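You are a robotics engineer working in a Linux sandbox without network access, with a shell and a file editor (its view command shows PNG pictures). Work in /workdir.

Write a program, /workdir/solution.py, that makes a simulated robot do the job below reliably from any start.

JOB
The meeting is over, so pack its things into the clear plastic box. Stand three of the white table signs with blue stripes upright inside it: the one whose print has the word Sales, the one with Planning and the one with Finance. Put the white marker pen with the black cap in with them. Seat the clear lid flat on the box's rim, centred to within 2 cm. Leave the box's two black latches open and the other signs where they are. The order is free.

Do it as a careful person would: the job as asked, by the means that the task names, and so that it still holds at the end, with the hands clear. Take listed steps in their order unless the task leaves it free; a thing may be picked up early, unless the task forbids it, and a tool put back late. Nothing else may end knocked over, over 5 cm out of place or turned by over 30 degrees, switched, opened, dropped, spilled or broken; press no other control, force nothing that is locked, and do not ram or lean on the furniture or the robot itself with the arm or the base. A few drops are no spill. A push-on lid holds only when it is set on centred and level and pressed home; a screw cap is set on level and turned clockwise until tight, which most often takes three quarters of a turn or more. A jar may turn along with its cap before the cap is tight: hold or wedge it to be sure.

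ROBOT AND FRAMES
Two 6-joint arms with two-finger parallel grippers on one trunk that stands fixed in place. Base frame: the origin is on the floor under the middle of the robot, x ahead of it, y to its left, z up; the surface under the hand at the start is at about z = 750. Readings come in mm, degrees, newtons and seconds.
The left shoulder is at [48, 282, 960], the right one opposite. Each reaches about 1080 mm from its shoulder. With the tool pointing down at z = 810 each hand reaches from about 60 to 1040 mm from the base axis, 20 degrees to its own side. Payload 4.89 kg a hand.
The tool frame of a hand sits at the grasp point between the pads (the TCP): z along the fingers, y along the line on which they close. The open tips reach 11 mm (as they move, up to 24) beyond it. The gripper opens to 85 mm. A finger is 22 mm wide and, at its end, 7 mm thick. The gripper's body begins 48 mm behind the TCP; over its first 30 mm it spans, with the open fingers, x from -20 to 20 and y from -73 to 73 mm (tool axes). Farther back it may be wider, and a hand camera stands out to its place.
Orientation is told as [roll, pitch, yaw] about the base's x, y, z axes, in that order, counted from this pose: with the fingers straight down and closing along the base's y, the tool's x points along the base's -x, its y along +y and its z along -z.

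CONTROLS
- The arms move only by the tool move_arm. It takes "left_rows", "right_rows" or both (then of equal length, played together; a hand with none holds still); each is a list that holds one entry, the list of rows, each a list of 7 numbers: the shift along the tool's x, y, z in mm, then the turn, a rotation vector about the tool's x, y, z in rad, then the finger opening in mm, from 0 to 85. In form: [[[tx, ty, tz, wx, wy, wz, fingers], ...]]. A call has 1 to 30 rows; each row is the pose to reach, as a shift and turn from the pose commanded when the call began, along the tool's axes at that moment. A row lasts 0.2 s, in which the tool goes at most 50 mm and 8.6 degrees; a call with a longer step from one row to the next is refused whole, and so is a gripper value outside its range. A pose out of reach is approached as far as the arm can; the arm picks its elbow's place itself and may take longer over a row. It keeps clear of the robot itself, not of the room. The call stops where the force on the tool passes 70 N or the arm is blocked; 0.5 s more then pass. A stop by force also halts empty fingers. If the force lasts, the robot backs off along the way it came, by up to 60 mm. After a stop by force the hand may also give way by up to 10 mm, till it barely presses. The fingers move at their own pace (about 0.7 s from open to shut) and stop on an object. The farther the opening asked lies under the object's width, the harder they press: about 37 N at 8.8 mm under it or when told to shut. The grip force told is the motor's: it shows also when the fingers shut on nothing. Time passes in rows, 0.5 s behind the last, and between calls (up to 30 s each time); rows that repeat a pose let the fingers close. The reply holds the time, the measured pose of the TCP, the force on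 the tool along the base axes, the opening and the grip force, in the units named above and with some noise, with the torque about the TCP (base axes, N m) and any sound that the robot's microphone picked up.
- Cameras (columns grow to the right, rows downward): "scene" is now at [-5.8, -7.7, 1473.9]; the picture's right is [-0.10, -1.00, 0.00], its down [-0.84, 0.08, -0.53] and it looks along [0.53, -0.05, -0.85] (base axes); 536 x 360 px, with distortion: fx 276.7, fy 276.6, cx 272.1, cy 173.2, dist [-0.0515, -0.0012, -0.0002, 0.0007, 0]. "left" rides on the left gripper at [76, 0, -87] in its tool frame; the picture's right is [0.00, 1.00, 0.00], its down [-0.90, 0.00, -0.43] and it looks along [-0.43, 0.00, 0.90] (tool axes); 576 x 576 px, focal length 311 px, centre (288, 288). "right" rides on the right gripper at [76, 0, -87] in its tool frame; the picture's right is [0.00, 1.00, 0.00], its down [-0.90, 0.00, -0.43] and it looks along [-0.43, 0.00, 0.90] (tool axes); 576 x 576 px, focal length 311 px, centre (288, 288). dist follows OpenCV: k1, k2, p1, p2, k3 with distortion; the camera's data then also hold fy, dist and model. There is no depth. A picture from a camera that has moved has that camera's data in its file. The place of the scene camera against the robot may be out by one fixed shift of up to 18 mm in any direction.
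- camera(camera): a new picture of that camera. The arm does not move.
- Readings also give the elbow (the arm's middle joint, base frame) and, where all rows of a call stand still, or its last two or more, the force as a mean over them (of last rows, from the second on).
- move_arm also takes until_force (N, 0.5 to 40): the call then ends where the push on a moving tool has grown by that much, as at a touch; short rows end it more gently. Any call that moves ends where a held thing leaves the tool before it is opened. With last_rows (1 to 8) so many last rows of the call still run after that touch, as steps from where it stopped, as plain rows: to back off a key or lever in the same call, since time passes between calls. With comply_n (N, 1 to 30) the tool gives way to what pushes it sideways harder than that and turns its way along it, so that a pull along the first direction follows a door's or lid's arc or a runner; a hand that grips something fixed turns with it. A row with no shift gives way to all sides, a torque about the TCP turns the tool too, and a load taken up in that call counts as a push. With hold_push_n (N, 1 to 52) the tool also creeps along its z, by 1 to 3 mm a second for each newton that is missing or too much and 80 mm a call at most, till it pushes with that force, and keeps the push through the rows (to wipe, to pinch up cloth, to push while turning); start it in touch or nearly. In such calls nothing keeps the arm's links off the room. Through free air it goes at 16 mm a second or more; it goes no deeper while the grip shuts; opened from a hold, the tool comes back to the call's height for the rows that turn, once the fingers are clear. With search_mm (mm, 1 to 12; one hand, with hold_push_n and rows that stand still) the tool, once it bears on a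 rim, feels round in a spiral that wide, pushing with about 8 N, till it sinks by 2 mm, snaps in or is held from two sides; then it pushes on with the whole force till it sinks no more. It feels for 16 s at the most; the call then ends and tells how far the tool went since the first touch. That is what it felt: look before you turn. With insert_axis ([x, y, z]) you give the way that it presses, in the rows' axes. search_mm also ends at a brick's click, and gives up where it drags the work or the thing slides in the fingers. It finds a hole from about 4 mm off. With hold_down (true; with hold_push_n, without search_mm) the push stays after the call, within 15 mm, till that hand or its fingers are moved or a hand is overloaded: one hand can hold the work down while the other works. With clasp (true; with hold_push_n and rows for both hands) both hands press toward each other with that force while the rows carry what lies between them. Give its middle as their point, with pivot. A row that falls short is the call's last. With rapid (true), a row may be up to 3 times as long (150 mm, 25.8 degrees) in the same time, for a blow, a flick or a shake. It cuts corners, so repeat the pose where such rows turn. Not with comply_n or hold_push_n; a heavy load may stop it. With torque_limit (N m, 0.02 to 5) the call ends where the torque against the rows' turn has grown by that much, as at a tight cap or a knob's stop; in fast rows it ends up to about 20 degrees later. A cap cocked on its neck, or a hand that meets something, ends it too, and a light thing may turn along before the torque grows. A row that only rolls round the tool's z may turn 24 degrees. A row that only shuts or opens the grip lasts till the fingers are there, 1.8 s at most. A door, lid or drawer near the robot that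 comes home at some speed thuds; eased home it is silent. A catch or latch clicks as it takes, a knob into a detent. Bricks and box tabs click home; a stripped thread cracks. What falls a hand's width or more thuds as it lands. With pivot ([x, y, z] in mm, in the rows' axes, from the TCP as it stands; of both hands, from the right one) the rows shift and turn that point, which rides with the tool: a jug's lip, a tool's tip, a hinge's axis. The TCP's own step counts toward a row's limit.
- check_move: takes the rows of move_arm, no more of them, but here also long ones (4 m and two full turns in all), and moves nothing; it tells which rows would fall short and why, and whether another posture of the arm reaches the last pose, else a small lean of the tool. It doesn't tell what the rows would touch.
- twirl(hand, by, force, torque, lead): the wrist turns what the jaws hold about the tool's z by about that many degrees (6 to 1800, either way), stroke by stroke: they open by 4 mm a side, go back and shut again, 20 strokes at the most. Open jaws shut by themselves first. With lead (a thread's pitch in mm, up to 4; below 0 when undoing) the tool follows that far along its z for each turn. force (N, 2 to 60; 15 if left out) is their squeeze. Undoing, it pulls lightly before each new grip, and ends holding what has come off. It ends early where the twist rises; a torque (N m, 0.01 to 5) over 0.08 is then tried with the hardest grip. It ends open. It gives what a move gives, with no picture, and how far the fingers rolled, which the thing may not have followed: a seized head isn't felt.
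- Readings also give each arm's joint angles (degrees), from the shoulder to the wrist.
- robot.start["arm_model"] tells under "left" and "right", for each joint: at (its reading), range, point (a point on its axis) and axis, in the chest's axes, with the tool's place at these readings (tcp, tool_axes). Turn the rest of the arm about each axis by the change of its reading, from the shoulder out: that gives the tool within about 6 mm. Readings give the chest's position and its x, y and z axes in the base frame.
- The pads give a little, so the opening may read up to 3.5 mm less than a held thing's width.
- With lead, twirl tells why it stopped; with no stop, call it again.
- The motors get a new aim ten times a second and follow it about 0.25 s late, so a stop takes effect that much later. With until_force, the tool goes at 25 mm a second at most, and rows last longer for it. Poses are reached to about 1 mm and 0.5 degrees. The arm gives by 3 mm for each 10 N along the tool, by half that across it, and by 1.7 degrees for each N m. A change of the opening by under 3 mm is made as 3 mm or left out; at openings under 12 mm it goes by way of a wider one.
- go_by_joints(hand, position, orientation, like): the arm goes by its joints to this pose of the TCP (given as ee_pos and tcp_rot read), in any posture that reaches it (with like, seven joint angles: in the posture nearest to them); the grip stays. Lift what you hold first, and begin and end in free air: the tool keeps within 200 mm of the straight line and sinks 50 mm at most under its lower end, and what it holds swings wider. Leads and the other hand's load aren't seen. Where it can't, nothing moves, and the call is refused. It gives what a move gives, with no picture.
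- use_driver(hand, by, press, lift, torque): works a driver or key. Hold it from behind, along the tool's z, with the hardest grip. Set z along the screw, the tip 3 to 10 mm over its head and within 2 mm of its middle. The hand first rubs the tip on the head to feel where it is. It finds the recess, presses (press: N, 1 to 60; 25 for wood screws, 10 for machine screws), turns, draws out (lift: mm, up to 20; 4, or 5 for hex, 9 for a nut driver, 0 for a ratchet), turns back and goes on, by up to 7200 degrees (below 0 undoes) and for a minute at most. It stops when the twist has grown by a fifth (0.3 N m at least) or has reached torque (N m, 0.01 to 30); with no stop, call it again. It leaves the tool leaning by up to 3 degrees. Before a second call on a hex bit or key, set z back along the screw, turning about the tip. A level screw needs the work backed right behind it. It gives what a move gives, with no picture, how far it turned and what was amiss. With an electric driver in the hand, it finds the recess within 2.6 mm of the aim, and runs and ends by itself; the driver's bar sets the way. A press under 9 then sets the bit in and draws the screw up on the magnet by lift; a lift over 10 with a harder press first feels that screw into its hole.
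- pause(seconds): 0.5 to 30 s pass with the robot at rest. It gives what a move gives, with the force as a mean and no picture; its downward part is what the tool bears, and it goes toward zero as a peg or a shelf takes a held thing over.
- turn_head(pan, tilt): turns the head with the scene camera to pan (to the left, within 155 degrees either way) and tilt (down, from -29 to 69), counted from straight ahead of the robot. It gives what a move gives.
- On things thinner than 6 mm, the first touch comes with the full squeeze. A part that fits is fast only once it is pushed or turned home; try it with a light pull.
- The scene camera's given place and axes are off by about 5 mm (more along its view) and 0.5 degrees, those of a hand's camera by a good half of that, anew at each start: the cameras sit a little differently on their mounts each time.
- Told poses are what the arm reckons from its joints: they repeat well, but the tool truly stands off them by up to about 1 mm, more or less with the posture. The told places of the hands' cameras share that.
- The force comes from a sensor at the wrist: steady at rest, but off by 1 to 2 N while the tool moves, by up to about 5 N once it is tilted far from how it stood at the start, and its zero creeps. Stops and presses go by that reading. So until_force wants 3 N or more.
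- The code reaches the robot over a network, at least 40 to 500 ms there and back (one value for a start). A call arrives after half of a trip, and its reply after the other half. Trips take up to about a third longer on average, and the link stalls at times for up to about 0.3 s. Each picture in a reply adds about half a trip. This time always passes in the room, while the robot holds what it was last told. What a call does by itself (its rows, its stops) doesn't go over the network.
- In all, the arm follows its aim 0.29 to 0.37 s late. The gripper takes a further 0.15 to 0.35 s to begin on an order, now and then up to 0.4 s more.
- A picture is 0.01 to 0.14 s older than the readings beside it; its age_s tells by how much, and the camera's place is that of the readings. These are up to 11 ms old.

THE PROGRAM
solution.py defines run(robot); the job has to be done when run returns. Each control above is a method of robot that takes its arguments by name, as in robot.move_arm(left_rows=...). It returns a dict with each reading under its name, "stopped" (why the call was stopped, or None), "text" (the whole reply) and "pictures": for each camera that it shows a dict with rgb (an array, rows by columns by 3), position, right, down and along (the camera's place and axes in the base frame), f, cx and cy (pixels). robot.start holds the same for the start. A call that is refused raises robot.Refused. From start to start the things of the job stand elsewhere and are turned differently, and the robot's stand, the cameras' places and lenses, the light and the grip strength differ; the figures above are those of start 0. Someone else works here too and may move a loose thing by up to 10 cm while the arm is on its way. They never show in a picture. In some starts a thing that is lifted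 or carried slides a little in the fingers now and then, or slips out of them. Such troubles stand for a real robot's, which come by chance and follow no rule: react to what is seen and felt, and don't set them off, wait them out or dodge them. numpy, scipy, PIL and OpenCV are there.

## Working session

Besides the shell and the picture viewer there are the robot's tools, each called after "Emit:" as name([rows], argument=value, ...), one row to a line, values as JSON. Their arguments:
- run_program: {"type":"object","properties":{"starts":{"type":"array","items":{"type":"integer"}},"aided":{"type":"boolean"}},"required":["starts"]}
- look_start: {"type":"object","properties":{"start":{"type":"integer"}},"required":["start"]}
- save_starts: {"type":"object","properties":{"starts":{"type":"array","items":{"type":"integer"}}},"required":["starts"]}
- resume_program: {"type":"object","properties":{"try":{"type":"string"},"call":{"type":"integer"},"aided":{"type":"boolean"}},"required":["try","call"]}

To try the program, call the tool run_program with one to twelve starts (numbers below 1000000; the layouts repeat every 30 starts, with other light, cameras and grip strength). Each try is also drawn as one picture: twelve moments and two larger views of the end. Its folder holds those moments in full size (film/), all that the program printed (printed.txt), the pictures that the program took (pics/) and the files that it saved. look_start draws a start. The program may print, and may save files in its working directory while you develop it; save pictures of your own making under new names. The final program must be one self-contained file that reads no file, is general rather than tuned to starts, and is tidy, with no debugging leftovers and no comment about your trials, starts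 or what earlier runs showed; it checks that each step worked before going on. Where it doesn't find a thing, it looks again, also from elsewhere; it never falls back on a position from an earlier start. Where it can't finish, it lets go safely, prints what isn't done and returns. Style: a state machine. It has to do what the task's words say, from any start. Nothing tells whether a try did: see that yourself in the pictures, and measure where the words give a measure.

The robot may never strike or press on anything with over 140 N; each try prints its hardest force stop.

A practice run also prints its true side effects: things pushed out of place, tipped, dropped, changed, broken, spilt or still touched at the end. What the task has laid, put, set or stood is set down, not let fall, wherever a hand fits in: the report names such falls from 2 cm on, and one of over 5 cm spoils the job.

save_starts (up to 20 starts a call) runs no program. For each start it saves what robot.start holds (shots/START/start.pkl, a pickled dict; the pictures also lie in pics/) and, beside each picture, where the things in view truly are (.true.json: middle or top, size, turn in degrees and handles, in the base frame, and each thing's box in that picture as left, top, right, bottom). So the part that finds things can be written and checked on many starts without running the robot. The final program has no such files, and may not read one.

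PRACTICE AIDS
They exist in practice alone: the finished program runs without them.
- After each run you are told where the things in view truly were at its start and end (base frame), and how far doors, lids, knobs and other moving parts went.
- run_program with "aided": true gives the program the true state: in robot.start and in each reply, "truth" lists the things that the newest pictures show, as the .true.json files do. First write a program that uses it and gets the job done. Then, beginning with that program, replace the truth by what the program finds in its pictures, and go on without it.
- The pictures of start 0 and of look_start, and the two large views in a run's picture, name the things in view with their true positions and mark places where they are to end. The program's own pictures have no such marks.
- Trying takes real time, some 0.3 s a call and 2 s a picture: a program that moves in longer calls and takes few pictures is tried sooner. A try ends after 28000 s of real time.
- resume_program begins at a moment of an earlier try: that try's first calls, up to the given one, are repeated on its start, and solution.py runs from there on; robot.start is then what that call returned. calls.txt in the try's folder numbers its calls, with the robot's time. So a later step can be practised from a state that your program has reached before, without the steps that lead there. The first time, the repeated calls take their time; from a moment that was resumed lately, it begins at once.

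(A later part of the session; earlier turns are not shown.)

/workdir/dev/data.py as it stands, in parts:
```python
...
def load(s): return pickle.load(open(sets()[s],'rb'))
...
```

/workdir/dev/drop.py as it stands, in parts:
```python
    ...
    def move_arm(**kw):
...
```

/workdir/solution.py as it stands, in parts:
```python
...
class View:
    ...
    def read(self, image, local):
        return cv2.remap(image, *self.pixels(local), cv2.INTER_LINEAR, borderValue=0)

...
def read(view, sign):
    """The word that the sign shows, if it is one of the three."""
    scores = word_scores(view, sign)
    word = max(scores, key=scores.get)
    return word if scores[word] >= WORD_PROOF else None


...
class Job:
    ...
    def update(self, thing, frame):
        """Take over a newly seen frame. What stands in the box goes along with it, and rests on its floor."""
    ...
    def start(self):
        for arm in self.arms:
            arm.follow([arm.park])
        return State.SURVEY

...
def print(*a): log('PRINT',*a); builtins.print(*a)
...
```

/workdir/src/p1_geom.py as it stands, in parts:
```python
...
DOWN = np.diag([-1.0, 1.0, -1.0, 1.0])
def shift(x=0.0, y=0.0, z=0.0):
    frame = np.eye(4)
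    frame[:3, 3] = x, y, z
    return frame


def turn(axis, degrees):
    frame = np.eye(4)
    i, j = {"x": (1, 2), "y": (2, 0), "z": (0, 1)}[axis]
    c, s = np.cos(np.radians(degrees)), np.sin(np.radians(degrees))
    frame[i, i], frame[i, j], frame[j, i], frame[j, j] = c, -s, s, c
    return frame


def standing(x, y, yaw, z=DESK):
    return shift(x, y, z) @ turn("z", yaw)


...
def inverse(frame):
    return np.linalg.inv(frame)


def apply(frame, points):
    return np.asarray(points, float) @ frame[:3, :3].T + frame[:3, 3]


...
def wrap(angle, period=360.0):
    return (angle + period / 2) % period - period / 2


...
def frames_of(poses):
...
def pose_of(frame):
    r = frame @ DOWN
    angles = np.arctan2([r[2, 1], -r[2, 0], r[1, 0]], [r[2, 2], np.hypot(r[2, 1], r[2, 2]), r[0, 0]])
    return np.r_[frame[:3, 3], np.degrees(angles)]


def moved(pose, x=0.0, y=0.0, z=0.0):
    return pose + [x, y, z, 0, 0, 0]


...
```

```bash
cd /workdir && grep -n -A14 'PLAN lid' runs/021_start22/log.txt | cut -c1-250 | head -30; grep -n -A12 'PLAN lid' runs/021_start18/log.txt | cut -c1-250 | head -30; sed -n 228,236p runs/021_start16/calls.txt
```

```text
137:#299-299 t684 cpu0.1 PLAN lid ('right', [438.0, -265.0, 776.0, -12.0, -0.0, 8.0], '', 'box', '(652 121 881 h81 l0.0)', 2) ->APPROACH
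138-    sight #302 lid ok str 0.55 share 0.51 moved 1.2  
139-      #305 move_arm [439.3, -266.1, 777.0] w 42.1 F [0.5, 0.8, 1.5] stopped in row 12 (right hand): the force on the tool changed by as mu 
140-#299-306 t700 cpu0.5 APPROACH  ->TAKE
141-#306-308 t706 cpu0.0 TAKE  ->CARRY
142-    sight #311 box NO str 0.37 share 0.69 moved 0.0  
143-#308-311 t713 cpu0.5 CARRY  ->SET_DOWN
144-      #313 move_arm [509.7, 141.4, 958.8] w 7.5 F [-19.3, -4.3, 3.7] stopped in row 7 (right hand): the force on the tool changed by as muc 
145-#311-313 t718 SET_DOWN lid -> setback
146-PRINT Setback: the lid slipped out of the fingers
147-#313-315 t722 cpu0.0 RECOVER  
148-#315-326 t742 cpu17.9 SEARCH lid (653 120 882 h81 l0.1) sure=0 lost=0 done=0 err [-0.6, 0.9, 0.5] yaw+0.1 truetilt 0 
149-    sight #329 box ok str 0.63 share 0.96 moved 2.2  
150-#326-329 t762 cpu0.8 INSPECT box (653 121 750 h81 l0.0) sure=1 lost=0 done=0 err [0.1, 1.9, -2.0] yaw+0.3 truetilt 0 
151-    sight #332 lid ok str 0.69 share 0.96 moved 2.0  
--
163:#347-347 t788 cpu0.1 PLAN lid ('left', [515.0, 143.0, 907.0, -12.0, -0.0, 81.0], '', 'box', '(653 121 881 h81 l0.0)', 4) ->APPROACH
164-    sight #351 lid ok str 0.48 share 0.49 moved 1.5  
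165-      #354 move_arm [516.8, 143.8, 904.4] w 42.1 F [-0.4, 0.3, 1.7] stopped in row 14 (left hand): the force on the tool changed by as muc 
166-#347-355 t812 cpu0.6 APPROACH  ->TAKE
167-#355-357 t817 cpu0.0 TAKE  ->CARRY
168-    sight #360 box ok str 0.45 share 0.68 moved 31.0  (623 119 750 h81 l0.0)
169-#357-360 t819 cpu0.4 CARRY  ->CARRY
170-    sight #363 box NO str 0.37 share 0.69 moved 0.0  
171-#360-363 t822 cpu0.4 CARRY  ->SET_DOWN
172-      #371 move_arm [483.1, 141.4, 910.5] w 28.9 F [0.1, -1.7, 0.9] stopped in row 9 (left hand): the force on the tool changed by as much 
173-    hooked at [-0.8, 0.5, 3.6, 1.4, 0.0, 0.2]
174-#363-373 t843 cpu0.0 SET_DOWN  
175-    sight #376 box ok str 0.62 share 0.94 moved 1.5  
176-#373-376 t846 cpu0.8 INSPECT box (621 119 750 h81 l0.0) sure=1 lost=0 done=0 err [0.4, 2.9, -2.0] yaw+0.1 truetilt 0 
91:#200-200 t408 cpu0.1 PLAN lid ('right', [528.0, -427.0, 776.0, -12.0, -0.0, -172.0], '', 'box', '(619 120 881 h91 l0.0)', 2) ->APPROACH
92-    sight #204 lid ok str 0.55 share 0.52 moved 0.9  
93-      #207 move_arm [529.9, -427.9, 776.8] w 42.2 F [0.6, 0.1, 1.2] stopped in row 11 (right hand): the force on the tool changed by as mu 
94-#200-208 t428 cpu0.5 APPROACH  ->TAKE
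95-#208-210 t433 cpu0.0 TAKE  ->CARRY
96-      #212 move_arm [510.4, -237.6, 990.6] w 0.0 F [-0.4, -0.1, 0.2] stopped in row 20 (right hand): the held thing left the tool; the comm {'heard': 'thud'}
97-#210-212 t437 CARRY lid -> setback
98-PRINT Setback: the lid slipped out of the fingers
99-      #213 pause [510.5, -237.5, 990.5] w 0.0 F [0.1, -0.5, 0.2]  {'heard': 'thud'}
100-#212-214 t441 cpu0.0 RECOVER  
101-#214-223 t452 cpu17.6 SEARCH lid (371 -260 965 h99 l0.1) sure=0 lost=1 done=0 err [493.5, 139.9, 938.9] yaw-18.8 truetilt 173 
102-#223-232 t482 cpu22.1 SEARCH lid (371 -260 965 h99 l0.1) sure=0 lost=1 done=0 err [494.5, 139.9, 938.9] yaw-18.8 truetilt 173 
103-#232-245 t528 cpu26.2 SEARCH lid (371 -260 965 h99 l0.1) sure=0 lost=1 done=0 err [494.5, 139.9, 938.9] yaw-18.8 truetilt 173 
228 453.5 s move_arm
229 454.6 s move_arm
230 456.4 s move_arm
231 460.0 s move_arm
232 460.1 s check_move
233 462.2 s move_arm
234 464.3 s pause
235 465.9 s move_arm
236 466.4 s check_move
```

```bash
cd /workdir && cat dev/lib0.py dev/e7.py; for d in runs/019* runs/02*; do echo $d $(grep -A9 'PLAN lid' $d/log.txt | grep -E 'PLAN|CARRY' | grep -v TAKE | sed -e "s/cpu[0-9.]*//; s/'', 'box', //" | head -2); done | cut -c1-220
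```

```text
import numpy as np, cv2, pickle, json
from scipy.spatial.transform import Rotation as Rot
R0 = np.diag([-1.,1.,-1.])
def rpy2R(rpy): return Rot.from_euler('xyz', rpy, degrees=True).as_matrix() @ R0
def R2rpy(R): return Rot.from_matrix(R @ R0).as_euler('xyz', degrees=True)
def Rz(a): return Rot.from_euler('z', a, degrees=True).as_matrix()
class B:
    def __init__(s, robot):
        s.r = robot; s.last = robot.start; s.g = {h: min(85., robot.start[h+'_gripper_width']) for h in ('left','right')}; s.n=0
    def pose(s,h): return np.array(s.last[h+'_ee_pos'],float), rpy2R(s.last[h+'_tcp_rot'])
    def rows(s,h,p,R,g,n):
        p0,Ra = s.pose(h)
        d = Ra.T@(np.array(p,float)-p0); w = Rot.from_matrix(Ra.T@R).as_rotvec()
        return [list(map(float,[*(d*k/n),*(w*k/n),g])) for k in range(1,n+1)]
    def move(s,h,p,R=None,g=None,step=40,astep=7.5,**kw):
        if R is None: R = s.pose(h)[1]
        if g is not None: s.g[h]=g
        while True:
            p0,Ra = s.pose(h)
            ang = np.degrees(Rot.from_matrix(Ra.T@R).magnitude())
            n = int(max(1,np.ceil(np.linalg.norm(p-p0)/step),np.ceil(ang/astep)))
            rows = s.rows(h,p,R,s.g[h],n)
            s.last = s.r.move_arm(**{h+'_rows':[rows[:30]]},**kw)
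            if n<=30 or s.last['stopped']: break
        if s.last['stopped'] and not kw: print('STOP',h,s.last['stopped'])
        return s.last
    def grip(s,h,g):
        s.g[h]=g
        s.last = s.r.move_arm(**{h+'_rows':[[[0,0,0,0,0,0,g]]*3]})
        return s.last
    def pic(s,c):
        r = s.r.camera(camera=c); return r['pictures'][c]
    def look(s,h,target,dist,az,el):
        """camera looks at target from azimuth az (direction of view), elevation el (deg down)"""
        pc = s.r.start['pictures'][h]; p0=np.array(s.r.start[h+'_ee_pos']); Ra=rpy2R(s.r.start[h+'_tcp_rot'])
        off = Ra.T@(pc['position']-p0); al = Ra.T@pc['along']
        tilt = np.degrees(np.arctan2(-al[0],al[2]))
        R = Rz(az)@Rot.from_euler('y',-(90-el-tilt),degrees=True).as_matrix()@R0
        c = np.array(target)-dist*(R@al)
        return c-R@off, R
def things(r,name): return [t for t in r['truth'] if t['name']==name] if isinstance(r['truth'],list) else [t for t in r['truth']['things'] if t['name']==name]
def tipped(base,theta):
    return base@shift(0,SIGN_FOOT,0)@turn('x',-theta)@shift(0,-SIGN_FOOT,0)
def run(robot):
    spy=Spy(robot); link=Link(spy); L,R=[Arm(link,'left'),Arm(link,'right')]
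    s=T_of(spy.cur['sign1'])
    def show(tag): link.call('pause',seconds=1); link.call('camera',camera='right'); link.call('camera',camera='scene'); t=spy.cur['sign1']; print(tag,t['centre'],t['yaw'],t['tilt'],R.force,R.width)
    hand=shift(0,0,SIGN_TOP-5)@DOWN
    if abs(heading(s))>90: s=s@turn('z',180)
    R.preshape(30); g=pose_of(s@hand); R.follow([moved(g,z=100),g]); R.grip(0)
    base=standing(470,-690,-90)
    R.follow([moved(g,z=20),moved(pose_of(base@hand),z=20),moved(pose_of(base@hand),z=1)])
    R.play(np.array([moved(pose_of(tipped(base,a)@hand),z=1) for a in range(0,43,3)]))
    R.grip(30); R.follow([backed(R.aim,60)]); show('tipped')
    R.follow([np.array([470,-690,1000,0,0,-90.])]); show('look')
    R.follow([np.array([560,-690,950,0,0,0.])]); show('look')
    c=spy.cur['sign1']['centre']
    base=standing(c[0]-57.7-25,c[1],-90)
    for flip,theta,overlap in ((0,26,14),):
        # tool z along +y of the sign, closing along z
        hand=shift(0,-SIGN_FOOT+overlap-24.3,2)@turn('x',-90)@turn('z',flip)
        g=moved(pose_of(tipped(base,103)@hand),z=1); print('g',g)
        R.preshape(24); g=R.unwound(g); R.follow([backed(g,80)]); R.feel(g); show('at foot'); R.grip(0); show('gripped')
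        ps=np.array([R.unwound(moved(pose_of(tipped(base,a)@hand),z=3)) for a in np.linspace(103,theta,27)])
        print(R.links(frames_of(ps))[1], R.links(frames_of(ps))[0][-1,:7].round())
        for part in (ps[:14],ps[14:22],ps[22:]):
            print(R.play(part,until_force=6)); show('turning')
        print(R.feel(moved(R.aim,z=-5),3,1)); show('down')
        R.grip(12); show('opened')
        R.follow([backed(R.aim,25)],4); show('backed')
        R.follow([moved(backed(R.aim,25),z=100)]); show('away')
runs/019_start1 #169-169 t351 PLAN lid ('right', [502.0, -243.0, 776.0, -12.0, -0.0, 8.0], '(607 217 881 h78 l0.0)', 2) ->APPROACH #178-181 t377 CARRY ->SET_DOWN
runs/019_start2 #205-205 t409 PLAN lid ('right', [493.0, -101.0, 776.0, -12.0, -0.0, 8.0], '(610 239 881 h91 l0.0)', 2) ->APPROACH #211-211 t417 PLAN lid ('right', [494.0, -101.0, 776.0, -12.0, -0.0, 8.0], '(610 239 881 
runs/019_start3
runs/019_start4 #188-188 t389 PLAN lid ('right', [381.0, -136.0, 776.0, -12.0, -0.0, 8.0], '(537 161 881 h109 l0.0)', 2) ->APPROACH #197-200 t417 CARRY ->SET_DOWN
runs/019_start5 #166-166 t372 PLAN lid ('right', [438.0, -385.0, 776.0, 12.0, -0.0, 8.0], '(521 172 881 h91 l0.0)', 2) ->APPROACH #175-178 t402 CARRY ->SET_DOWN
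runs/019_start6
runs/019_start7 #190-190 t439 PLAN lid ('right', [460.0, -156.0, 776.0, -12.0, -0.0, 8.0], '(618 122 881 h91 l0.0)', 2) ->APPROACH #199-202 t468 CARRY ->SET_DOWN
runs/019_start8 #197-197 t432 PLAN lid ('right', [511.0, -121.0, 776.0, -12.0, -0.0, 8.0], '(648 197 881 h113 l0.0)', 2) ->APPROACH #206-209 t460 CARRY ->SET_DOWN
runs/020_start10 #170-170 t342 PLAN lid ('right', [408.0, -40.0, 776.0, -12.0, -0.0, 8.0], '(566 222 881 h91 l0.0)', 4) ->APPROACH #209-209 t407 PLAN lid ('right', [382.0, -87.0, 776.0, -12.0, -0.0, 8.0], '(567 221 881 h
runs/020_start11
runs/020_start12 #272-272 t514 PLAN lid ('right', [448.0, -198.0, 776.0, -12.0, -0.0, 8.0], '(619 120 881 h91 l0.0)', 2) ->APPROACH #281-284 t539 CARRY ->SET_DOWN
runs/020_start13 #201-201 t456 PLAN lid ('right', [409.0, -164.0, 776.0, -12.0, -0.0, 8.0], '(570 122 881 h91 l0.0)', 2) ->APPROACH #210-213 t483 CARRY ->SET_DOWN
runs/020_start14 #238-238 t465 PLAN lid ('right', [390.0, -247.0, 776.0, -12.0, -0.0, 8.0], '(569 123 881 h91 l0.0)', 2) ->APPROACH #247-250 t490 CARRY ->SET_DOWN
runs/020_start15 #216-216 t458 PLAN lid ('right', [485.0, -369.0, 776.0, -12.0, -0.0, -172.0], '(562 184 881 h84 l0.0)', 2) ->APPROACH #223-223 t471 PLAN lid ('right', [485.0, -369.0, 776.0, -12.0, -0.0, -172.0], '(562 1
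runs/020_start3 #247-247 t615 PLAN lid ('right', [392.0, -42.0, 776.0, -12.0, -0.0, 8.0], '(594 249 881 h93 l0.0)', 2) ->APPROACH #256-259 t646 CARRY ->SET_DOWN
runs/020_start9 #191-191 t426 PLAN lid ('right', [398.0, -175.0, 776.0, -12.0, -0.0, 8.0], '(609 159 881 h107 l0.0)', 2) ->APPROACH #221-221 t485 PLAN lid ('right', [398.0, -180.0, 776.0, -12.0, -0.0, 8.0], '(608 160 881
runs/021_start16 #222-222 t440 PLAN lid ('right', [390.0, -128.0, 776.0, -12.0, -0.0, 8.0], '(613 193 881 h84 l0.0)', 2) ->APPROACH #231-233 t462 CARRY lid -> setback
runs/021_start17 #172-172 t423 PLAN lid ('right', [406.0, -113.0, 776.0, -12.0, -0.0, 8.0], '(569 220 881 h91 l0.0)', 2) ->APPROACH #181-184 t453 CARRY ->SET_DOWN
runs/021_start18 #200-200 t408 PLAN lid ('right', [528.0, -427.0, 776.0, -12.0, -0.0, -172.0], '(619 120 881 h91 l0.0)', 2) ->APPROACH #210-212 t437 CARRY lid -> setback
runs/021_start19 #172-172 t351 PLAN lid ('right', [448.0, -447.0, 776.0, -12.0, -0.0, -172.0], '(476 107 881 h87 l0.0)', 2) ->APPROACH #182-185 t383 CARRY ->SET_DOWN
runs/021_start20 #167-167 t346 PLAN lid ('right', [450.0, -156.0, 776.0, -12.0, -0.0, 8.0], '(554 93 881 h2 l0.0)', 2) ->APPROACH #176-179 t371 CARRY ->SET_DOWN
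runs/021_start21
runs/021_start22 #299-299 t684 PLAN lid ('right', [438.0, -265.0, 776.0, -12.0, -0.0, 8.0], '(652 121 881 h81 l0.0)', 2) ->APPROACH #308-311 t713 CARRY ->SET_DOWN
runs/021_start23 #175-175 t376 PLAN lid ('right', [487.0, -71.0, 776.0, -12.0, -0.0, 8.0], '(692 262 881 h86 l0.0)', 2) ->APPROACH #184-187 t402 CARRY ->SET_DOWN
```

```bash
cd /workdir && sed -n 170,190p runs/021_start23/calls.txt | tr '\n' ';'; cp solution.py /tmp/sol_keep.py; cat > /tmp/exp.py <<'EOF'

def run(robot):
    import pickle
    st=pickle.load(open('/workdir/shots/23/start.pkl','rb')) if False else None
    last=dict(robot.start)
    def pose(): return np.r_[last['right_ee_pos'],last['right_tcp_rot']]
    def show(tag):
        r=robot.camera(camera='right'); last.update(r)
        t=[t for t in r['truth'] if t['name']=='clear box lid']
        if not t: print(tag,'no lid'); return
        t=t[0]; p=pose()
        rel=(turn('z',-p[5])[:3,:3]@(np.array(t['centre'])-p[:3])).round(1)
        print(tag,'w',last['right_gripper_width'],'grip',last['right_gripper_force'],'rel',rel,'yaw',round(wrap(t['yaw']-p[5],180),1),'tilt',t['tilt'],'F',last['right_ft_force'],'T',last['right_torque'])
    def go(poses):
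        steps=inverse(frames_of(pose()))@frames_of(np.array(poses))
        rows=np.c_[steps[:,:3,3],Rotation.from_matrix(steps[:,:3,:3]).as_rotvec(),np.zeros(len(poses))]
        r=robot.move_arm(right_rows=[rows.tolist()]); last.update(r)
        if r['stopped']: print('  ',r['stopped'][:90])
    show('start')
    p0=pose()
    def line(a,b,n,ease):
        s=np.arange(1,n+1)/n
        if ease: s=s*s*(3-2*s)
        return [a+(b-a)*k for k in s]
    for name,d,n,ease in [('eased yaw',[0,0,0,0,0,50],16,1),('abrupt shift x',[120,0,0,0,0,0],5,0),('abrupt yaw',[0,0,0,0,0,50],10,0),('abrupt yaw',[0,0,0,0,0,50],10,0),('abrupt both',[0,100,0,0,0,50],10,0),('abrupt z',[0,0,96,0,0,0],4,0)]:
        go(line(p0,p0+d,n,ease)); show(name+' out')
        go(line(p0+d,p0,n,ease)); show(name+' back')
        if last['right_gripper_width']<5: break
EOF
cat src/p1_geom.py /tmp/exp.py > solution.py
```

```text
170 367.6 s camera;171 369.0 s check_move;172 372.4 s move_arm;173 372.6 s check_move;174 375.8 s move_arm;175 375.9 s camera;176 376.8 s check_move;177 379.4 s move_arm;178 379.5 s camera;179 381.1 s move_arm;180 386.9 s move_arm;181 389.9 s move_arm;182 391.0 s move_arm;183 392.6 s move_arm;184 396.2 s move_arm;185 396.4 s check_move;186 402.2 s move_arm;187 402.4 s camera;188 404.8 s move_arm;189 408.2 s move_arm;190 409.4 s move_arm;
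```

Emit:
resume_program(try="021_start23", call=184, aided=true)

```text
start 23: the program ran to its end; ended at 431 s after 25 calls; force stops 0; side effects: storage box lid is still touched; picture: runs/022_start23/film.png
truly, at the start (base frame, mm): table sign middle [775.0, -291.0, 804.0], turned 87.0 degrees; storage box top [694.0, 263.0, 754.0], turned 87.0 degrees; table sign middle [554.0, -504.0, 804.0], turned -154.0 degrees; table sign middle [371.0, 99.0, 804.0], turned -79.0 degrees; marker pen middle [558.0, 530.0, 759.0], turned -90.0 degrees; clear box lid middle [508.0, -210.0, 758.0], turned 8.0 degrees; rim of the clear storage box top [694.0, 263.0, 881.0], turned 87.0 degrees; clear storage box middle [694.0, 263.0, 822.0], turned 87.0 degrees; left latch of the clear box middle [681.0, 55.0, 860.0], turned to 158.0 degrees (shut 0.0, open 158.0); right latch of the clear box middle [707.0, 471.0, 860.0], turned to 158.0 degrees (shut 0.0, open 158.0)
truly, at the end (base frame, mm): table sign middle [694.0, 299.0, 808.0], turned -93.0 degrees; storage box top [694.0, 263.0, 754.0], turned 87.0 degrees; table sign middle [630.0, 288.0, 808.0], turned -94.0 degrees; table sign middle [761.0, 293.0, 808.0], turned -94.0 degrees; marker pen middle [697.0, 151.0, 763.0], turned -93.0 degrees; clear box lid middle [509.0, -211.0, 957.0], turned 8.0 degrees; rim of the clear storage box top [694.0, 263.0, 881.0], turned 87.0 degrees; left latch of the clear box middle [681.0, 55.0, 860.0], turned to 158.0 degrees (shut 0.0, open 158.0); black marker pen cap middle [644.0, 155.0, 764.0], turned -93.0 degrees; clear storage box middle [694.0, 263.0, 822.0], turned 87.0 degrees; right latch of the clear box middle [707.0, 471.0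, 860.0], turned to 158.0 degrees (shut 0.0, open 158.0)
truly, parts that move: left latch of the clear box turns from 0 (shut) to 158 (open) degrees: 158 at the start, 158 to 158 on the way, 158 at the end; right latch of the clear box turns from 0 (shut) to 158 (open) degrees: 158 at the start, 158 to 158 on the way, 158 at the end; earbud case lid turns from 0 (shut) to 100 (open) degrees: -0 at the start, -0 to -0 on the way, -0 at the end; canister flap turns from 0 (shut) to 130 (open) degrees: -0 at the start, -0 to -0 on the way, -0 at the end; right cable flap turns from 0 (shut) to 100 (open) degrees: -0 at the start, -0 to -0 on the way, -0 at the end; right pedestal top drawer slides from 0 (shut) to 360 (open) mm: 0 at the start, 0 to 0 on the way, 0 at the end; drawer key turns from 0 (shut) to 90 (open) degrees: 90 at the start, 90 to 90 on the way, 90 at the end
start w 28.5 grip 20.7 rel [   1.4 -143.4  -23.7] yaw -0.4 tilt 1 F [0.7, -0.2, -2.0] T [0.27, 0.14, -0.04]
eased yaw out w 28.5 grip 20.8 rel [   2.1 -143.1  -23.5] yaw -0.4 tilt 1 F [0.8, -0.2, -1.4] T [0.19, 0.29, 0.03]
eased yaw back w 28.5 grip 20.9 rel [   2.2 -143.5  -25.5] yaw -0.3 tilt 1 F [0.7, -0.6, -1.5] T [0.34, 0.14, -0.03]
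abrupt shift x out w 28.5 grip 20.3 rel [   2.2 -142.8  -25.9] yaw -0.2 tilt 1 F [0.4, -0.6, -1.7] T [0.34, 0.11, -0.01]
abrupt shift x back w 28.5 grip 20.8 rel [   1.2 -143.3  -25.8] yaw 0.3 tilt 1 F [1.1, -0.5, -1.6] T [0.34, 0.22, -0.02]
abrupt yaw out w 28.5 grip 21.1 rel [   0.9 -143.   -26.7] yaw -0.1 tilt 2 F [-0.4, -0.7, -1.7] T [0.24, 0.14, 0.04]
abrupt yaw back w 28.5 grip 21.3 rel [   1.6 -143.6  -28.5] yaw -0.1 tilt 2 F [0.5, -0.8, -1.8] T [0.35, 0.11, -0.01]
abrupt yaw out w 28.5 grip 21.3 rel [   0.5 -143.3  -28.2] yaw 0.3 tilt 2 F [0.4, -0.6, -1.4] T [0.23, 0.25, 0.01]
abrupt yaw back w 28.5 grip 21.1 rel [   1.8 -142.5  -30.4] yaw 0.0 tilt 3 F [0.6, -0.4, -1.9] T [0.3, 0.14, -0.02]
abrupt both out w 28.5 grip 20.1 rel [   1.4 -143.9  -30.2] yaw -0.1 tilt 3 F [0.0, -0.7, -1.3] T [0.26, 0.2, 0.02]
abrupt both back w 28.5 grip 21.3 rel [   2.  -143.1  -30. ] yaw 0.3 tilt 3 F [0.9, -0.7, -1.7] T [0.35, 0.18, -0.02]
abrupt z out w 28.5 grip 20.2 rel [   2.4 -143.1  -31.1] yaw -0.3 tilt 3 F [0.9, -0.6, -1.8] T [0.33, 0.16, -0.04]
abrupt z back w 28.5 grip 20.7 rel [   1.4 -142.6  -30.1] yaw -0.3 tilt 3 F [0.7, -0.3, -1.5] T [0.3, 0.15, -0.01]
```

Emit:
resume_program(try="021_start18", call=210, aided=true)

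```text
start 18: the program ran to its end; ended at 445 s after 9 calls; force stops 0; side effects: storage box lid was dropped, not set down; picture: runs/023_start18/film.png
truly, at the start (base frame, mm): table sign middle [833.0, -122.0, 804.0], turned 104.0 degrees; storage box top [619.0, 121.0, 754.0], turned -89.0 degrees; table sign middle [355.0, -654.0, 804.0], turned 88.0 degrees; table sign middle [364.0, 234.0, 804.0], turned 95.0 degrees; marker pen middle [558.0, 430.0, 759.0], turned -90.0 degrees; clear box lid middle [508.0, -287.0, 758.0], turned 8.0 degrees; rim of the clear storage box top [619.0, 121.0, 881.0], turned -89.0 degrees; right latch of the clear box middle [621.0, -87.0, 860.0], turned to 158.0 degrees (shut 0.0, open 158.0); earbud case lid middle [845.0, -562.0, 937.0], turned to -0.0 degrees (shut 0.0, open 100.0); clear storage box middle [619.0, 121.0, 822.0], turned -89.0 degrees; power bank middle [896.0, -491.0, 917.0], turned -133.0 degrees; earbud case middle [845.0, -562.0, 916.0], turned -70.0 degrees; left latch of the clear box middle [617.0, 329.0, 860.0], turned to 158.0 degrees (shut 0.0, open 158.0); canister flap middle [956.0, -541.0, 1032.0], turned to -0.0 degrees (shut 0.0, open 130.0); yellow canister lid middle [955.0, -542.0, 1020.0], turned -123.0 degrees
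truly, at the end (base frame, mm): table sign middle [620.0, 159.0, 808.0], turned 91.0 degrees; storage box top [619.0, 121.0, 754.0], turned -89.0 degrees; table sign middle [684.0, 157.0, 808.0], turned 90.0 degrees; table sign middle [554.0, 153.0, 808.0], turned 90.0 degrees; marker pen middle [629.0, 4.0, 763.0], turned 91.0 degrees; clear box lid middle [636.0, -259.0, 758.0], turned 9.0 degrees; rim of the clear storage box top [619.0, 121.0, 881.0], turned -89.0 degrees; earbud case lid middle [845.0, -562.0, 937.0], turned to -0.0 degrees (shut 0.0, open 100.0); earbud case middle [845.0, -562.0, 916.0], turned -70.0 degrees; right latch of the clear box middle [621.0, -87.0, 860.0], turned to 158.0 degrees (shut 0.0, open 158.0); power bank middle [896.0, -491.0, 917.0], turned -133.0 degrees; left latch of the clear box middle [617.0, 329.0, 860.0], turned to 158.0 degrees (shut 0.0, open 158.0); wipes canister middle [955.0, -542.0, 963.0], turned -123.0 degrees; yellow canister lid middle [955.0, -542.0, 1020.0], turned -123.0 degrees; canister flap middle [956.0, -541.0, 1032.0], turned to -0.0 degrees (shut 0.0, open 130.0)
truly, parts that move: right latch of the clear box turns from 0 (shut) to 158 (open) degrees: 158 at the start, 158 to 158 on the way, 158 at the end; earbud case lid turns from 0 (shut) to 100 (open) degrees: -0 at the start, -0 to -0 on the way, -0 at the end; left latch of the clear box turns from 0 (shut) to 158 (open) degrees: 158 at the start, 158 to 158 on the way, 158 at the end; canister flap turns from 0 (shut) to 130 (open) degrees: -0 at the start, -0 to -0 on the way, -0 at the end; right cable flap turns from 0 (shut) to 100 (open) degrees: -0 at the start, -0 to -0 on the way, -0 at the end; right pedestal top drawer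 slides from 0 (shut) to 360 (open) mm: 0 at the start, 0 to 0 on the way, 0 at the end
start w 27.5 grip 29.9 rel [   2.2 -143.   -33.1] yaw -0.3 tilt 4 F [0.0, -0.8, -2.3] T [-0.13, -0.06, 0.03]
eased yaw out w 27.5 grip 29.4 rel [   1.7 -143.   -33.6] yaw -0.2 tilt 4 F [0.0, -0.7, -2.0] T [-0.03, -0.25, 0.01]
eased yaw back w 27.5 grip 29.9 rel [   1.9 -143.8  -33.7] yaw -0.4 tilt 4 F [-0.5, 0.0, -1.5] T [-0.26, -0.13, 0.02]
   stopped in row 5 (right hand): the held thing left the tool; the commanded pose is now the
abrupt shift x out w 0.0 grip 24.4 rel [ -11.6 -167.9 -222.5] yaw -0.4 tilt 2 F [-0.1, -0.1, 0.2] T [-0.02, -0.05, 0.02]
abrupt shift x back w 0.0 grip 24.3 rel [-131.9 -150.7 -229.9] yaw 0.7 tilt 0 F [0.1, -0.3, -0.1] T [0.03, 0.0, 0.02]
```

```bash
cd /workdir && cat > /tmp/exp.py <<'EOF'

def tip_reach(opening): return float(np.sqrt(57.15 ** 2 - (opening / 2 - 4.9) ** 2) - 32.7)
TRIALS=[(12,3.2,0),(12,1.5,0),(12,0,0),(6,1.5,0),(0,1.5,0),(-8,1.5,0),(18,1.5,0),(24,1.5,0),(12,3.2,0)]
def run(robot):
    last=dict(robot.start); st=dict(g=42.)
    def pose(): return np.r_[last['right_ee_pos'],last['right_tcp_rot']]
    def lid():
        r=robot.camera(camera='right'); last.update(r)
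        t=[t for t in r['truth'] if t['name']=='clear box lid']
        return t[0]
    def go(poses,**kw):
        steps=inverse(frames_of(pose()))@frames_of(np.array(poses))
        rows=np.c_[steps[:,:3,3],Rotation.from_matrix(steps[:,:3,:3]).as_rotvec(),np.full(len(poses),st['g'])]
        r=robot.move_arm(right_rows=[rows.tolist()],**kw); last.update(r)
        return r['stopped']
    def line(b,n,ease=1,**kw):
        a=pose(); b=np.array(b,float); b[5]=a[5]+wrap(b[5]-a[5])
        s=np.arange(1,n+1)/n
        if ease: s=s*s*(3-2*s)
        return go([a+(b-a)*k for k in s],**kw)
    def rel():
        t=lid(); return '%.0f/%d(w%.1f)'%(t['centre'][2]-pose()[2],t['tilt'],last['right_gripper_width'])
    home=None
    for roll,back,side in TRIALS:
        t=lid(); L=standing(*t['centre'][:2],8+wrap(t['yaw']-8,180))
        tool = shift(0, 137.5+side, 11) @ turn("x", -roll) @ DOWN
        tip = apply(tool, [0, -15.5, tip_reach(29)])[2]
        tool = L@turn("z", 180) @ tool @ shift(z=(tip - 6) / -tool[2, 2])
        g=pose_of(tool); st['g']=42.
        if home is None: home=g[:2].copy()
        line(moved(g,z=50),12); line(moved(g,z=12),6)
        line(moved(g,z=-12),16,0,until_force=3); zt=pose()[2]-g[2]
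        line(moved(pose(),z=back),2); st['g']=0.; go([pose()]*2); p=pose()
        out='roll %d back %.1f touch %.1f F%s grip %.0f  closed %s'%(roll,back,zt,last['right_ft_force'],last['right_gripper_force'],rel())
        top=moved(p,z=60); top[:2]=home
        line(top,10); out+=' lifted '+rel()
        for d,n in (([100,0,0],4),([0,-100,0],4),([0,0,90],3)):
            if last['right_gripper_width']<5: break
            line(moved(top,*d),n,0); line(top,n,0); out+=' '+rel()
        print(out)
        if last['right_gripper_width']>5: line(moved(top,z=-59),12)
        st['g']=42.; go([pose()]*2); line(moved(pose(),z=60),6)
EOF
cat src/p1_geom.py /tmp/exp.py > solution.py
```

```text
(no output)
```

Emit:
resume_program(try="021_start18", call=205, aided=true)

```text
start 18: the program ran to its end; ended at 659 s after 169 calls; force stops 1, the hardest at 70 N; side effects: none; picture: runs/024_start18/film.png
truly, at the start (base frame, mm): table sign middle [833.0, -122.0, 804.0], turned 104.0 degrees; storage box top [619.0, 121.0, 754.0], turned -89.0 degrees; table sign middle [355.0, -654.0, 804.0], turned 88.0 degrees; table sign middle [364.0, 234.0, 804.0], turned 95.0 degrees; marker pen middle [558.0, 430.0, 759.0], turned -90.0 degrees; clear box lid middle [508.0, -287.0, 758.0], turned 8.0 degrees; rim of the clear storage box top [619.0, 121.0, 881.0], turned -89.0 degrees; right latch of the clear box middle [621.0, -87.0, 860.0], turned to 158.0 degrees (shut 0.0, open 158.0); earbud case lid middle [845.0, -562.0, 937.0], turned to -0.0 degrees (shut 0.0, open 100.0); clear storage box middle [619.0, 121.0, 822.0], turned -89.0 degrees; power bank middle [896.0, -491.0, 917.0], turned -133.0 degrees; earbud case middle [845.0,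 -562.0, 916.0], turned -70.0 degrees; left latch of the clear box middle [617.0, 329.0, 860.0], turned to 158.0 degrees (shut 0.0, open 158.0); canister flap middle [956.0, -541.0, 1032.0], turned to -0.0 degrees (shut 0.0, open 130.0); yellow canister lid middle [955.0, -542.0, 1020.0], turned -123.0 degrees
truly, at the end (base frame, mm): table sign middle [620.0, 159.0, 808.0], turned 91.0 degrees; storage box top [619.0, 121.0, 754.0], turned -89.0 degrees; table sign middle [684.0, 157.0, 808.0], turned 90.0 degrees; table sign middle [554.0, 153.0, 808.0], turned 90.0 degrees; marker pen middle [629.0, 4.0, 763.0], turned 91.0 degrees; clear box lid middle [508.0, -284.0, 758.0], turned 8.0 degrees; rim of the clear storage box top [619.0, 121.0, 881.0], turned -89.0 degrees; right latch of the clear box middle [621.0, -87.0, 860.0], turned to 158.0 degrees (shut 0.0, open 158.0); earbud case middle [845.0, -562.0, 916.0], turned -70.0 degrees; earbud case lid middle [845.0, -562.0, 937.0], turned to -0.0 degrees (shut 0.0, open 100.0); power bank middle [896.0, -491.0, 917.0], turned -133.0 degrees; left latch of the clear box middle [617.0, 329.0, 860.0], turned to 158.0 degrees (shut 0.0, open 158.0); black marker pen cap middle [576.0, 2.0, 764.0], turned 91.0 degrees
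truly, parts that move: right latch of the clear box turns from 0 (shut) to 158 (open) degrees: 158 at the start, 158 to 158 on the way, 158 at the end; earbud case lid turns from 0 (shut) to 100 (open) degrees: -0 at the start, -0 to -0 on the way, -0 at the end; left latch of the clear box turns from 0 (shut) to 158 (open) degrees: 158 at the start, 158 to 158 on the way, 158 at the end; canister flap turns from 0 (shut) to 130 (open) degrees: -0 at the start, -0 to -0 on the way, -0 at the end; right cable flap turns from 0 (shut) to 100 (open) degrees: -0 at the start, -0 to -0 on the way, -0 at the end; right pedestal top drawer slides from 0 (shut) to 360 (open) mm: 0 at the start, 0 to 0 on the way, 0 at the end
roll 12 back 3.2 touch 1.0 F[0.4, -0.8, 0.7] grip 30  closed -22/0(w28.8) lifted -61/0(w0.0)
roll 12 back 1.5 touch 1.0 F[-0.3, 0.0, 1.0] grip 30  closed -20/0(w29.1) lifted -20/0(w29.1) -19/0(w29.1) -21/0(w29.1) -32/3(w27.2)
roll 12 back 0.0 touch 1.0 F[-0.2, -0.5, 0.1] grip 30  closed -19/0(w29.1) lifted -19/0(w29.1) -19/0(w29.1) -19/0(w29.1) -19/0(w29.1)
roll 6 back 1.5 touch -2.5 F[-1.5, 0.4, 4.6] grip 30  closed -20/0(w29.1) lifted -22/1(w29.1) -34/5(w28.5) -34/5(w28.5) -49/10(w27.2)
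roll 0 back 1.5 touch -1.7 F[-0.7, 0.2, 1.8] grip 30  closed -22/0(w29.1) lifted -42/8(w28.2) -41/7(w28.2) -42/8(w28.2) -44/8(w28.2)
roll -8 back 1.5 touch -0.2 F[0.3, 0.0, 1.0] grip 30  closed -25/0(w29.4) lifted -54/11(w26.9) -55/11(w26.9) -55/11(w26.9) -55/11(w26.9)
roll 18 back 1.5 touch 5.6 F[-0.2, -0.8, 0.7] grip 30  closed -22/0(w28.8) lifted -23/0(w28.8) -21/0(w28.5) -23/0(w28.5) -21/0(w28.5)
roll 24 back 1.5 touch 9.2 F[-2.5, 0.5, 7.1] grip 22  closed -30/0(w0.0) lifted -89/0(w0.0)
roll 12 back 3.2 touch 1.0 F[-0.2, -0.7, 0.2] grip 29  closed -22/0(w28.5) lifted -24/0(w28.5) -22/0(w28.5) -22/0(w28.5) -23/0(w28.5)
```

```bash
cd /workdir && python - <<'EOF'
s=open('/tmp/exp.py').read()
import re
s=re.sub(r'TRIALS=.*','TRIALS=[(12,0,0),(12,-1,0),(14,0,0),(14,1,0),(14,-1,0),(16,0,0),(16,1,0),(18,0,0),(14,0,3),(14,0,-3),(12,1,0),(14,2,0)]',s)
s=s.replace("(([100,0,0],4),([0,-100,0],4),([0,0,90],3))","(([100,0,0],2),([0,0,90],3),([0,0,98],2),([0,0,80],1),([0,0,120],1))")
s=s.replace("line(moved(top,*d),n,0); line(top,n,0)","line(moved(top,*d),n,0,rapid=True); line(top,n,0,rapid=True)")
s=s.replace("line(moved(top,z=-59),12)","line(moved(top,z=-40),8); line(moved(top,z=-65),8,0,until_force=4)")
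s=s.replace("line(moved(pose(),z=back),2); st","back and line(moved(pose(),z=back),2); st")
s=s.replace("[0, -15.5, tip_reach(29)])[2]","[0, -15.5, tip_reach(29)])[2]-max(0,roll-12)*0.7")
open('/tmp/exp.py','w').write(s)
EOF
cat src/p1_geom.py /tmp/exp.py > solution.py
```

```text
(no output)
```

Emit:
resume_program(try="021_start23", call=179, aided=true)

```text
start 23: the program crashed; ended at 382 s after 2 calls; force stops 0; side effects: none; picture: runs/025_start23/film.png
truly, at the start (base frame, mm): table sign middle [775.0, -291.0, 804.0], turned 87.0 degrees; storage box top [694.0, 263.0, 754.0], turned 87.0 degrees; table sign middle [554.0, -504.0, 804.0], turned -154.0 degrees; table sign middle [371.0, 99.0, 804.0], turned -79.0 degrees; marker pen middle [558.0, 530.0, 759.0], turned -90.0 degrees; clear box lid middle [508.0, -210.0, 758.0], turned 8.0 degrees; rim of the clear storage box top [694.0, 263.0, 881.0], turned 87.0 degrees; clear storage box middle [694.0, 263.0, 822.0], turned 87.0 degrees; left latch of the clear box middle [681.0, 55.0, 860.0], turned to 158.0 degrees (shut 0.0, open 158.0); right latch of the clear box middle [707.0, 471.0, 860.0], turned to 158.0 degrees (shut 0.0, open 158.0)
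truly, at the end (base frame, mm): table sign middle [694.0, 299.0, 808.0], turned -93.0 degrees; storage box top [694.0, 263.0, 754.0], turned 87.0 degrees; table sign middle [630.0, 288.0, 808.0], turned -94.0 degrees; table sign middle [761.0, 293.0, 808.0], turned -94.0 degrees; marker pen middle [697.0, 151.0, 763.0], turned -93.0 degrees; clear box lid middle [508.0, -210.0, 758.0], turned 8.0 degrees; rim of the clear storage box top [694.0, 263.0, 881.0], turned 87.0 degrees; left latch of the clear box middle [681.0, 55.0, 860.0], turned to 158.0 degrees (shut 0.0, open 158.0); black marker pen cap middle [644.0, 155.0, 764.0], turned -93.0 degrees; clear storage box middle [694.0, 263.0, 822.0], turned 87.0 degrees; right latch of the clear box middle [707.0, 471.0, 860.0], turned to 158.0 degrees (shut 0.0, open 158.0); right cable flap middle [908.0, -1.0, 752.0], turned to -0.0 degrees (shut 0.0, open 100.0)
truly, parts that move: left latch of the clear box turns from 0 (shut) to 158 (open) degrees: 158 at the start, 158 to 158 on the way, 158 at the end; right latch of the clear box turns from 0 (shut) to 158 (open) degrees: 158 at the start, 158 to 158 on the way, 158 at the end; earbud case lid turns from 0 (shut) to 100 (open) degrees: -0 at the start, -0 to -0 on the way, -0 at the end; canister flap turns from 0 (shut) to 130 (open) degrees: -0 at the start, -0 to -0 on the way, -0 at the end; right cable flap turns from 0 (shut) to 100 (open) degrees: -0 at the start, -0 to -0 on the way, -0 at the end; right pedestal top drawer slides from 0 (shut) to 360 (open) mm: 0 at the start, 0 to 0 on the way, 0 at the end; drawer key turns from 0 (shut) to 90 (open) degrees: 90 at the start, 90 to 90 on the way, 90 at the end
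Traceback (most recent call last):
  File "solution.py", line 307, in run
    line(moved(g,z=50),12); line(moved(g,z=12),6)
    ~~~~^^^^^^^^^^^^^^^^^^
  File "solution.py", line 296, in line
    return go([a+(b-a)*k for k in s],**kw)
  File "solution.py", line 290, in go
    r=robot.move_arm(right_rows=[rows.tolist()],**kw); last.update(r)
Refused: row 2 steps farther than a row can; nothing moved
```

```bash
cd /workdir && sed -i 's/L@turn("z", 180) @ tool/L@turn("z", 180*(abs(wrap(pose()[5]-8))>90)) @ tool/' /tmp/exp.py && cat src/p1_geom.py /tmp/exp.py > solution.py
```

```text
(no output)
```

Emit:
resume_program(try="021_start23", call=179, aided=true)

```text
start 23: the program ran to its end; ended at 801 s after 330 calls; force stops 0; side effects: none; picture: runs/026_start23/film.png
truly, at the start (base frame, mm): table sign middle [775.0, -291.0, 804.0], turned 87.0 degrees; storage box top [694.0, 263.0, 754.0], turned 87.0 degrees; table sign middle [554.0, -504.0, 804.0], turned -154.0 degrees; table sign middle [371.0, 99.0, 804.0], turned -79.0 degrees; marker pen middle [558.0, 530.0, 759.0], turned -90.0 degrees; clear box lid middle [508.0, -210.0, 758.0], turned 8.0 degrees; rim of the clear storage box top [694.0, 263.0, 881.0], turned 87.0 degrees; clear storage box middle [694.0, 263.0, 822.0], turned 87.0 degrees; left latch of the clear box middle [681.0, 55.0, 860.0], turned to 158.0 degrees (shut 0.0, open 158.0); right latch of the clear box middle [707.0, 471.0, 860.0], turned to 158.0 degrees (shut 0.0, open 158.0)
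truly, at the end (base frame, mm): table sign middle [694.0, 299.0, 808.0], turned -93.0 degrees; table sign middle [630.0, 288.0, 808.0], turned -94.0 degrees; table sign middle [761.0, 293.0, 808.0], turned -94.0 degrees; marker pen middle [697.0, 151.0, 763.0], turned -93.0 degrees; clear box lid middle [507.0, -214.0, 758.0], turned 7.0 degrees; rim of the clear storage box top [694.0, 263.0, 881.0], turned 87.0 degrees; left latch of the clear box middle [681.0, 55.0, 860.0], turned to 158.0 degrees (shut 0.0, open 158.0); black marker pen cap middle [644.0, 155.0, 764.0], turned -93.0 degrees; clear storage box middle [694.0, 263.0, 822.0], turned 87.0 degrees; right latch of the clear box middle [707.0, 471.0, 860.0], turned to 158.0 degrees (shut 0.0, open 158.0); right cable flap middle [908.0, -1.0, 752.0], turned to -0.0 degrees (shut 0.0, open 100.0)
truly, parts that move: left latch of the clear box turns from 0 (shut) to 158 (open) degrees: 158 at the start, 158 to 158 on the way, 158 at the end; right latch of the clear box turns from 0 (shut) to 158 (open) degrees: 158 at the start, 158 to 158 on the way, 158 at the end; right cable flap turns from 0 (shut) to 100 (open) degrees: -0 at the start, -0 to -0 on the way, -0 at the end
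roll 12 back 0.0 touch 1.0 F[1.1, -0.6, -0.1] grip 21  closed -19/0(w29.1) lifted -18/0(w29.1) -19/0(w29.1) -20/0(w29.1) -23/1(w29.1) -26/2(w29.1) -28/3(w29.1)
roll 12 back -1.0 touch 1.0 F[-0.2, -1.5, 4.1] grip 21  closed -19/0(w29.1) lifted -20/0(w29.1) -19/0(w29.1) -19/0(w29.1) -21/1(w29.1) -24/2(w29.1) -25/2(w29.1)
roll 14 back 0.0 touch 1.3 F[1.0, -0.7, 0.6] grip 20  closed -20/0(w29.1) lifted -19/0(w29.1) -20/0(w29.1) -20/0(w29.1) -20/0(w29.1) -21/0(w29.1) -21/1(w29.1)
roll 14 back 1.0 touch 1.0 F[1.0, -0.7, 0.4] grip 21  closed -21/0(w28.8) lifted -21/0(w28.8) -20/0(w28.8) -21/0(w28.8) -20/0(w28.8) -22/1(w28.8) -26/2(w28.8)
roll 14 back -1.0 touch 1.2 F[0.4, -1.2, 1.2] grip 21  closed -19/0(w29.1) lifted -21/0(w29.1) -18/0(w29.1) -20/0(w29.1) -19/0(w29.1) -20/0(w29.1) -21/1(w29.1)
roll 16 back 0.0 touch 1.4 F[0.6, -0.9, -0.4] grip 20  closed -21/0(w29.1) lifted -19/0(w29.1) -20/0(w29.1) -21/0(w29.1) -21/0(w29.1) -20/0(w29.1) -21/0(w29.1)
roll 16 back 1.0 touch 1.1 F[0.6, -0.4, 1.1] grip 21  closed -22/0(w28.8) lifted -22/0(w28.8) -21/0(w28.8) -22/0(w28.8) -22/0(w28.8) -22/0(w28.8) -25/1(w28.8)
roll 18 back 0.0 touch 1.1 F[1.4, -1.3, -0.2] grip 21  closed -21/0(w29.1) lifted -20/0(w29.1) -20/0(w29.1) -22/0(w29.1) -20/0(w29.1) -22/0(w29.1) -21/0(w29.1)
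roll 14 back 0.0 touch 1.1 F[0.0, -1.8, 3.9] grip 21  closed -20/0(w29.1) lifted -20/0(w29.1) -20/0(w29.1) -20/0(w29.1) -20/0(w29.1) -20/0(w29.1) -24/1(w29.1)
roll 14 back 0.0 touch 1.0 F[0.9, -1.5, 0.3] grip 20  closed -20/0(w29.1) lifted -20/0(w29.1) -19/0(w29.1) -19/0(w29.1) -21/0(w29.1) -22/0(w29.1) -23/1(w29.1)
roll 12 back 1.0 touch 1.2 F[0.9, -1.2, 0.4] grip 20  closed -20/0(w29.1) lifted -20/0(w29.1) -20/0(w29.1) -20/0(w29.1) -23/1(w29.1) -25/2(w29.1) -29/3(w29.1)
roll 14 back 2.0 touch 0.9 F[1.1, -1.6, 0.0] grip 21  closed -22/0(w28.8) lifted -23/0(w28.8) -20/0(w28.8) -22/0(w28.8) -22/0(w28.8) -22/0(w28.8) -26/2(w28.8)
```

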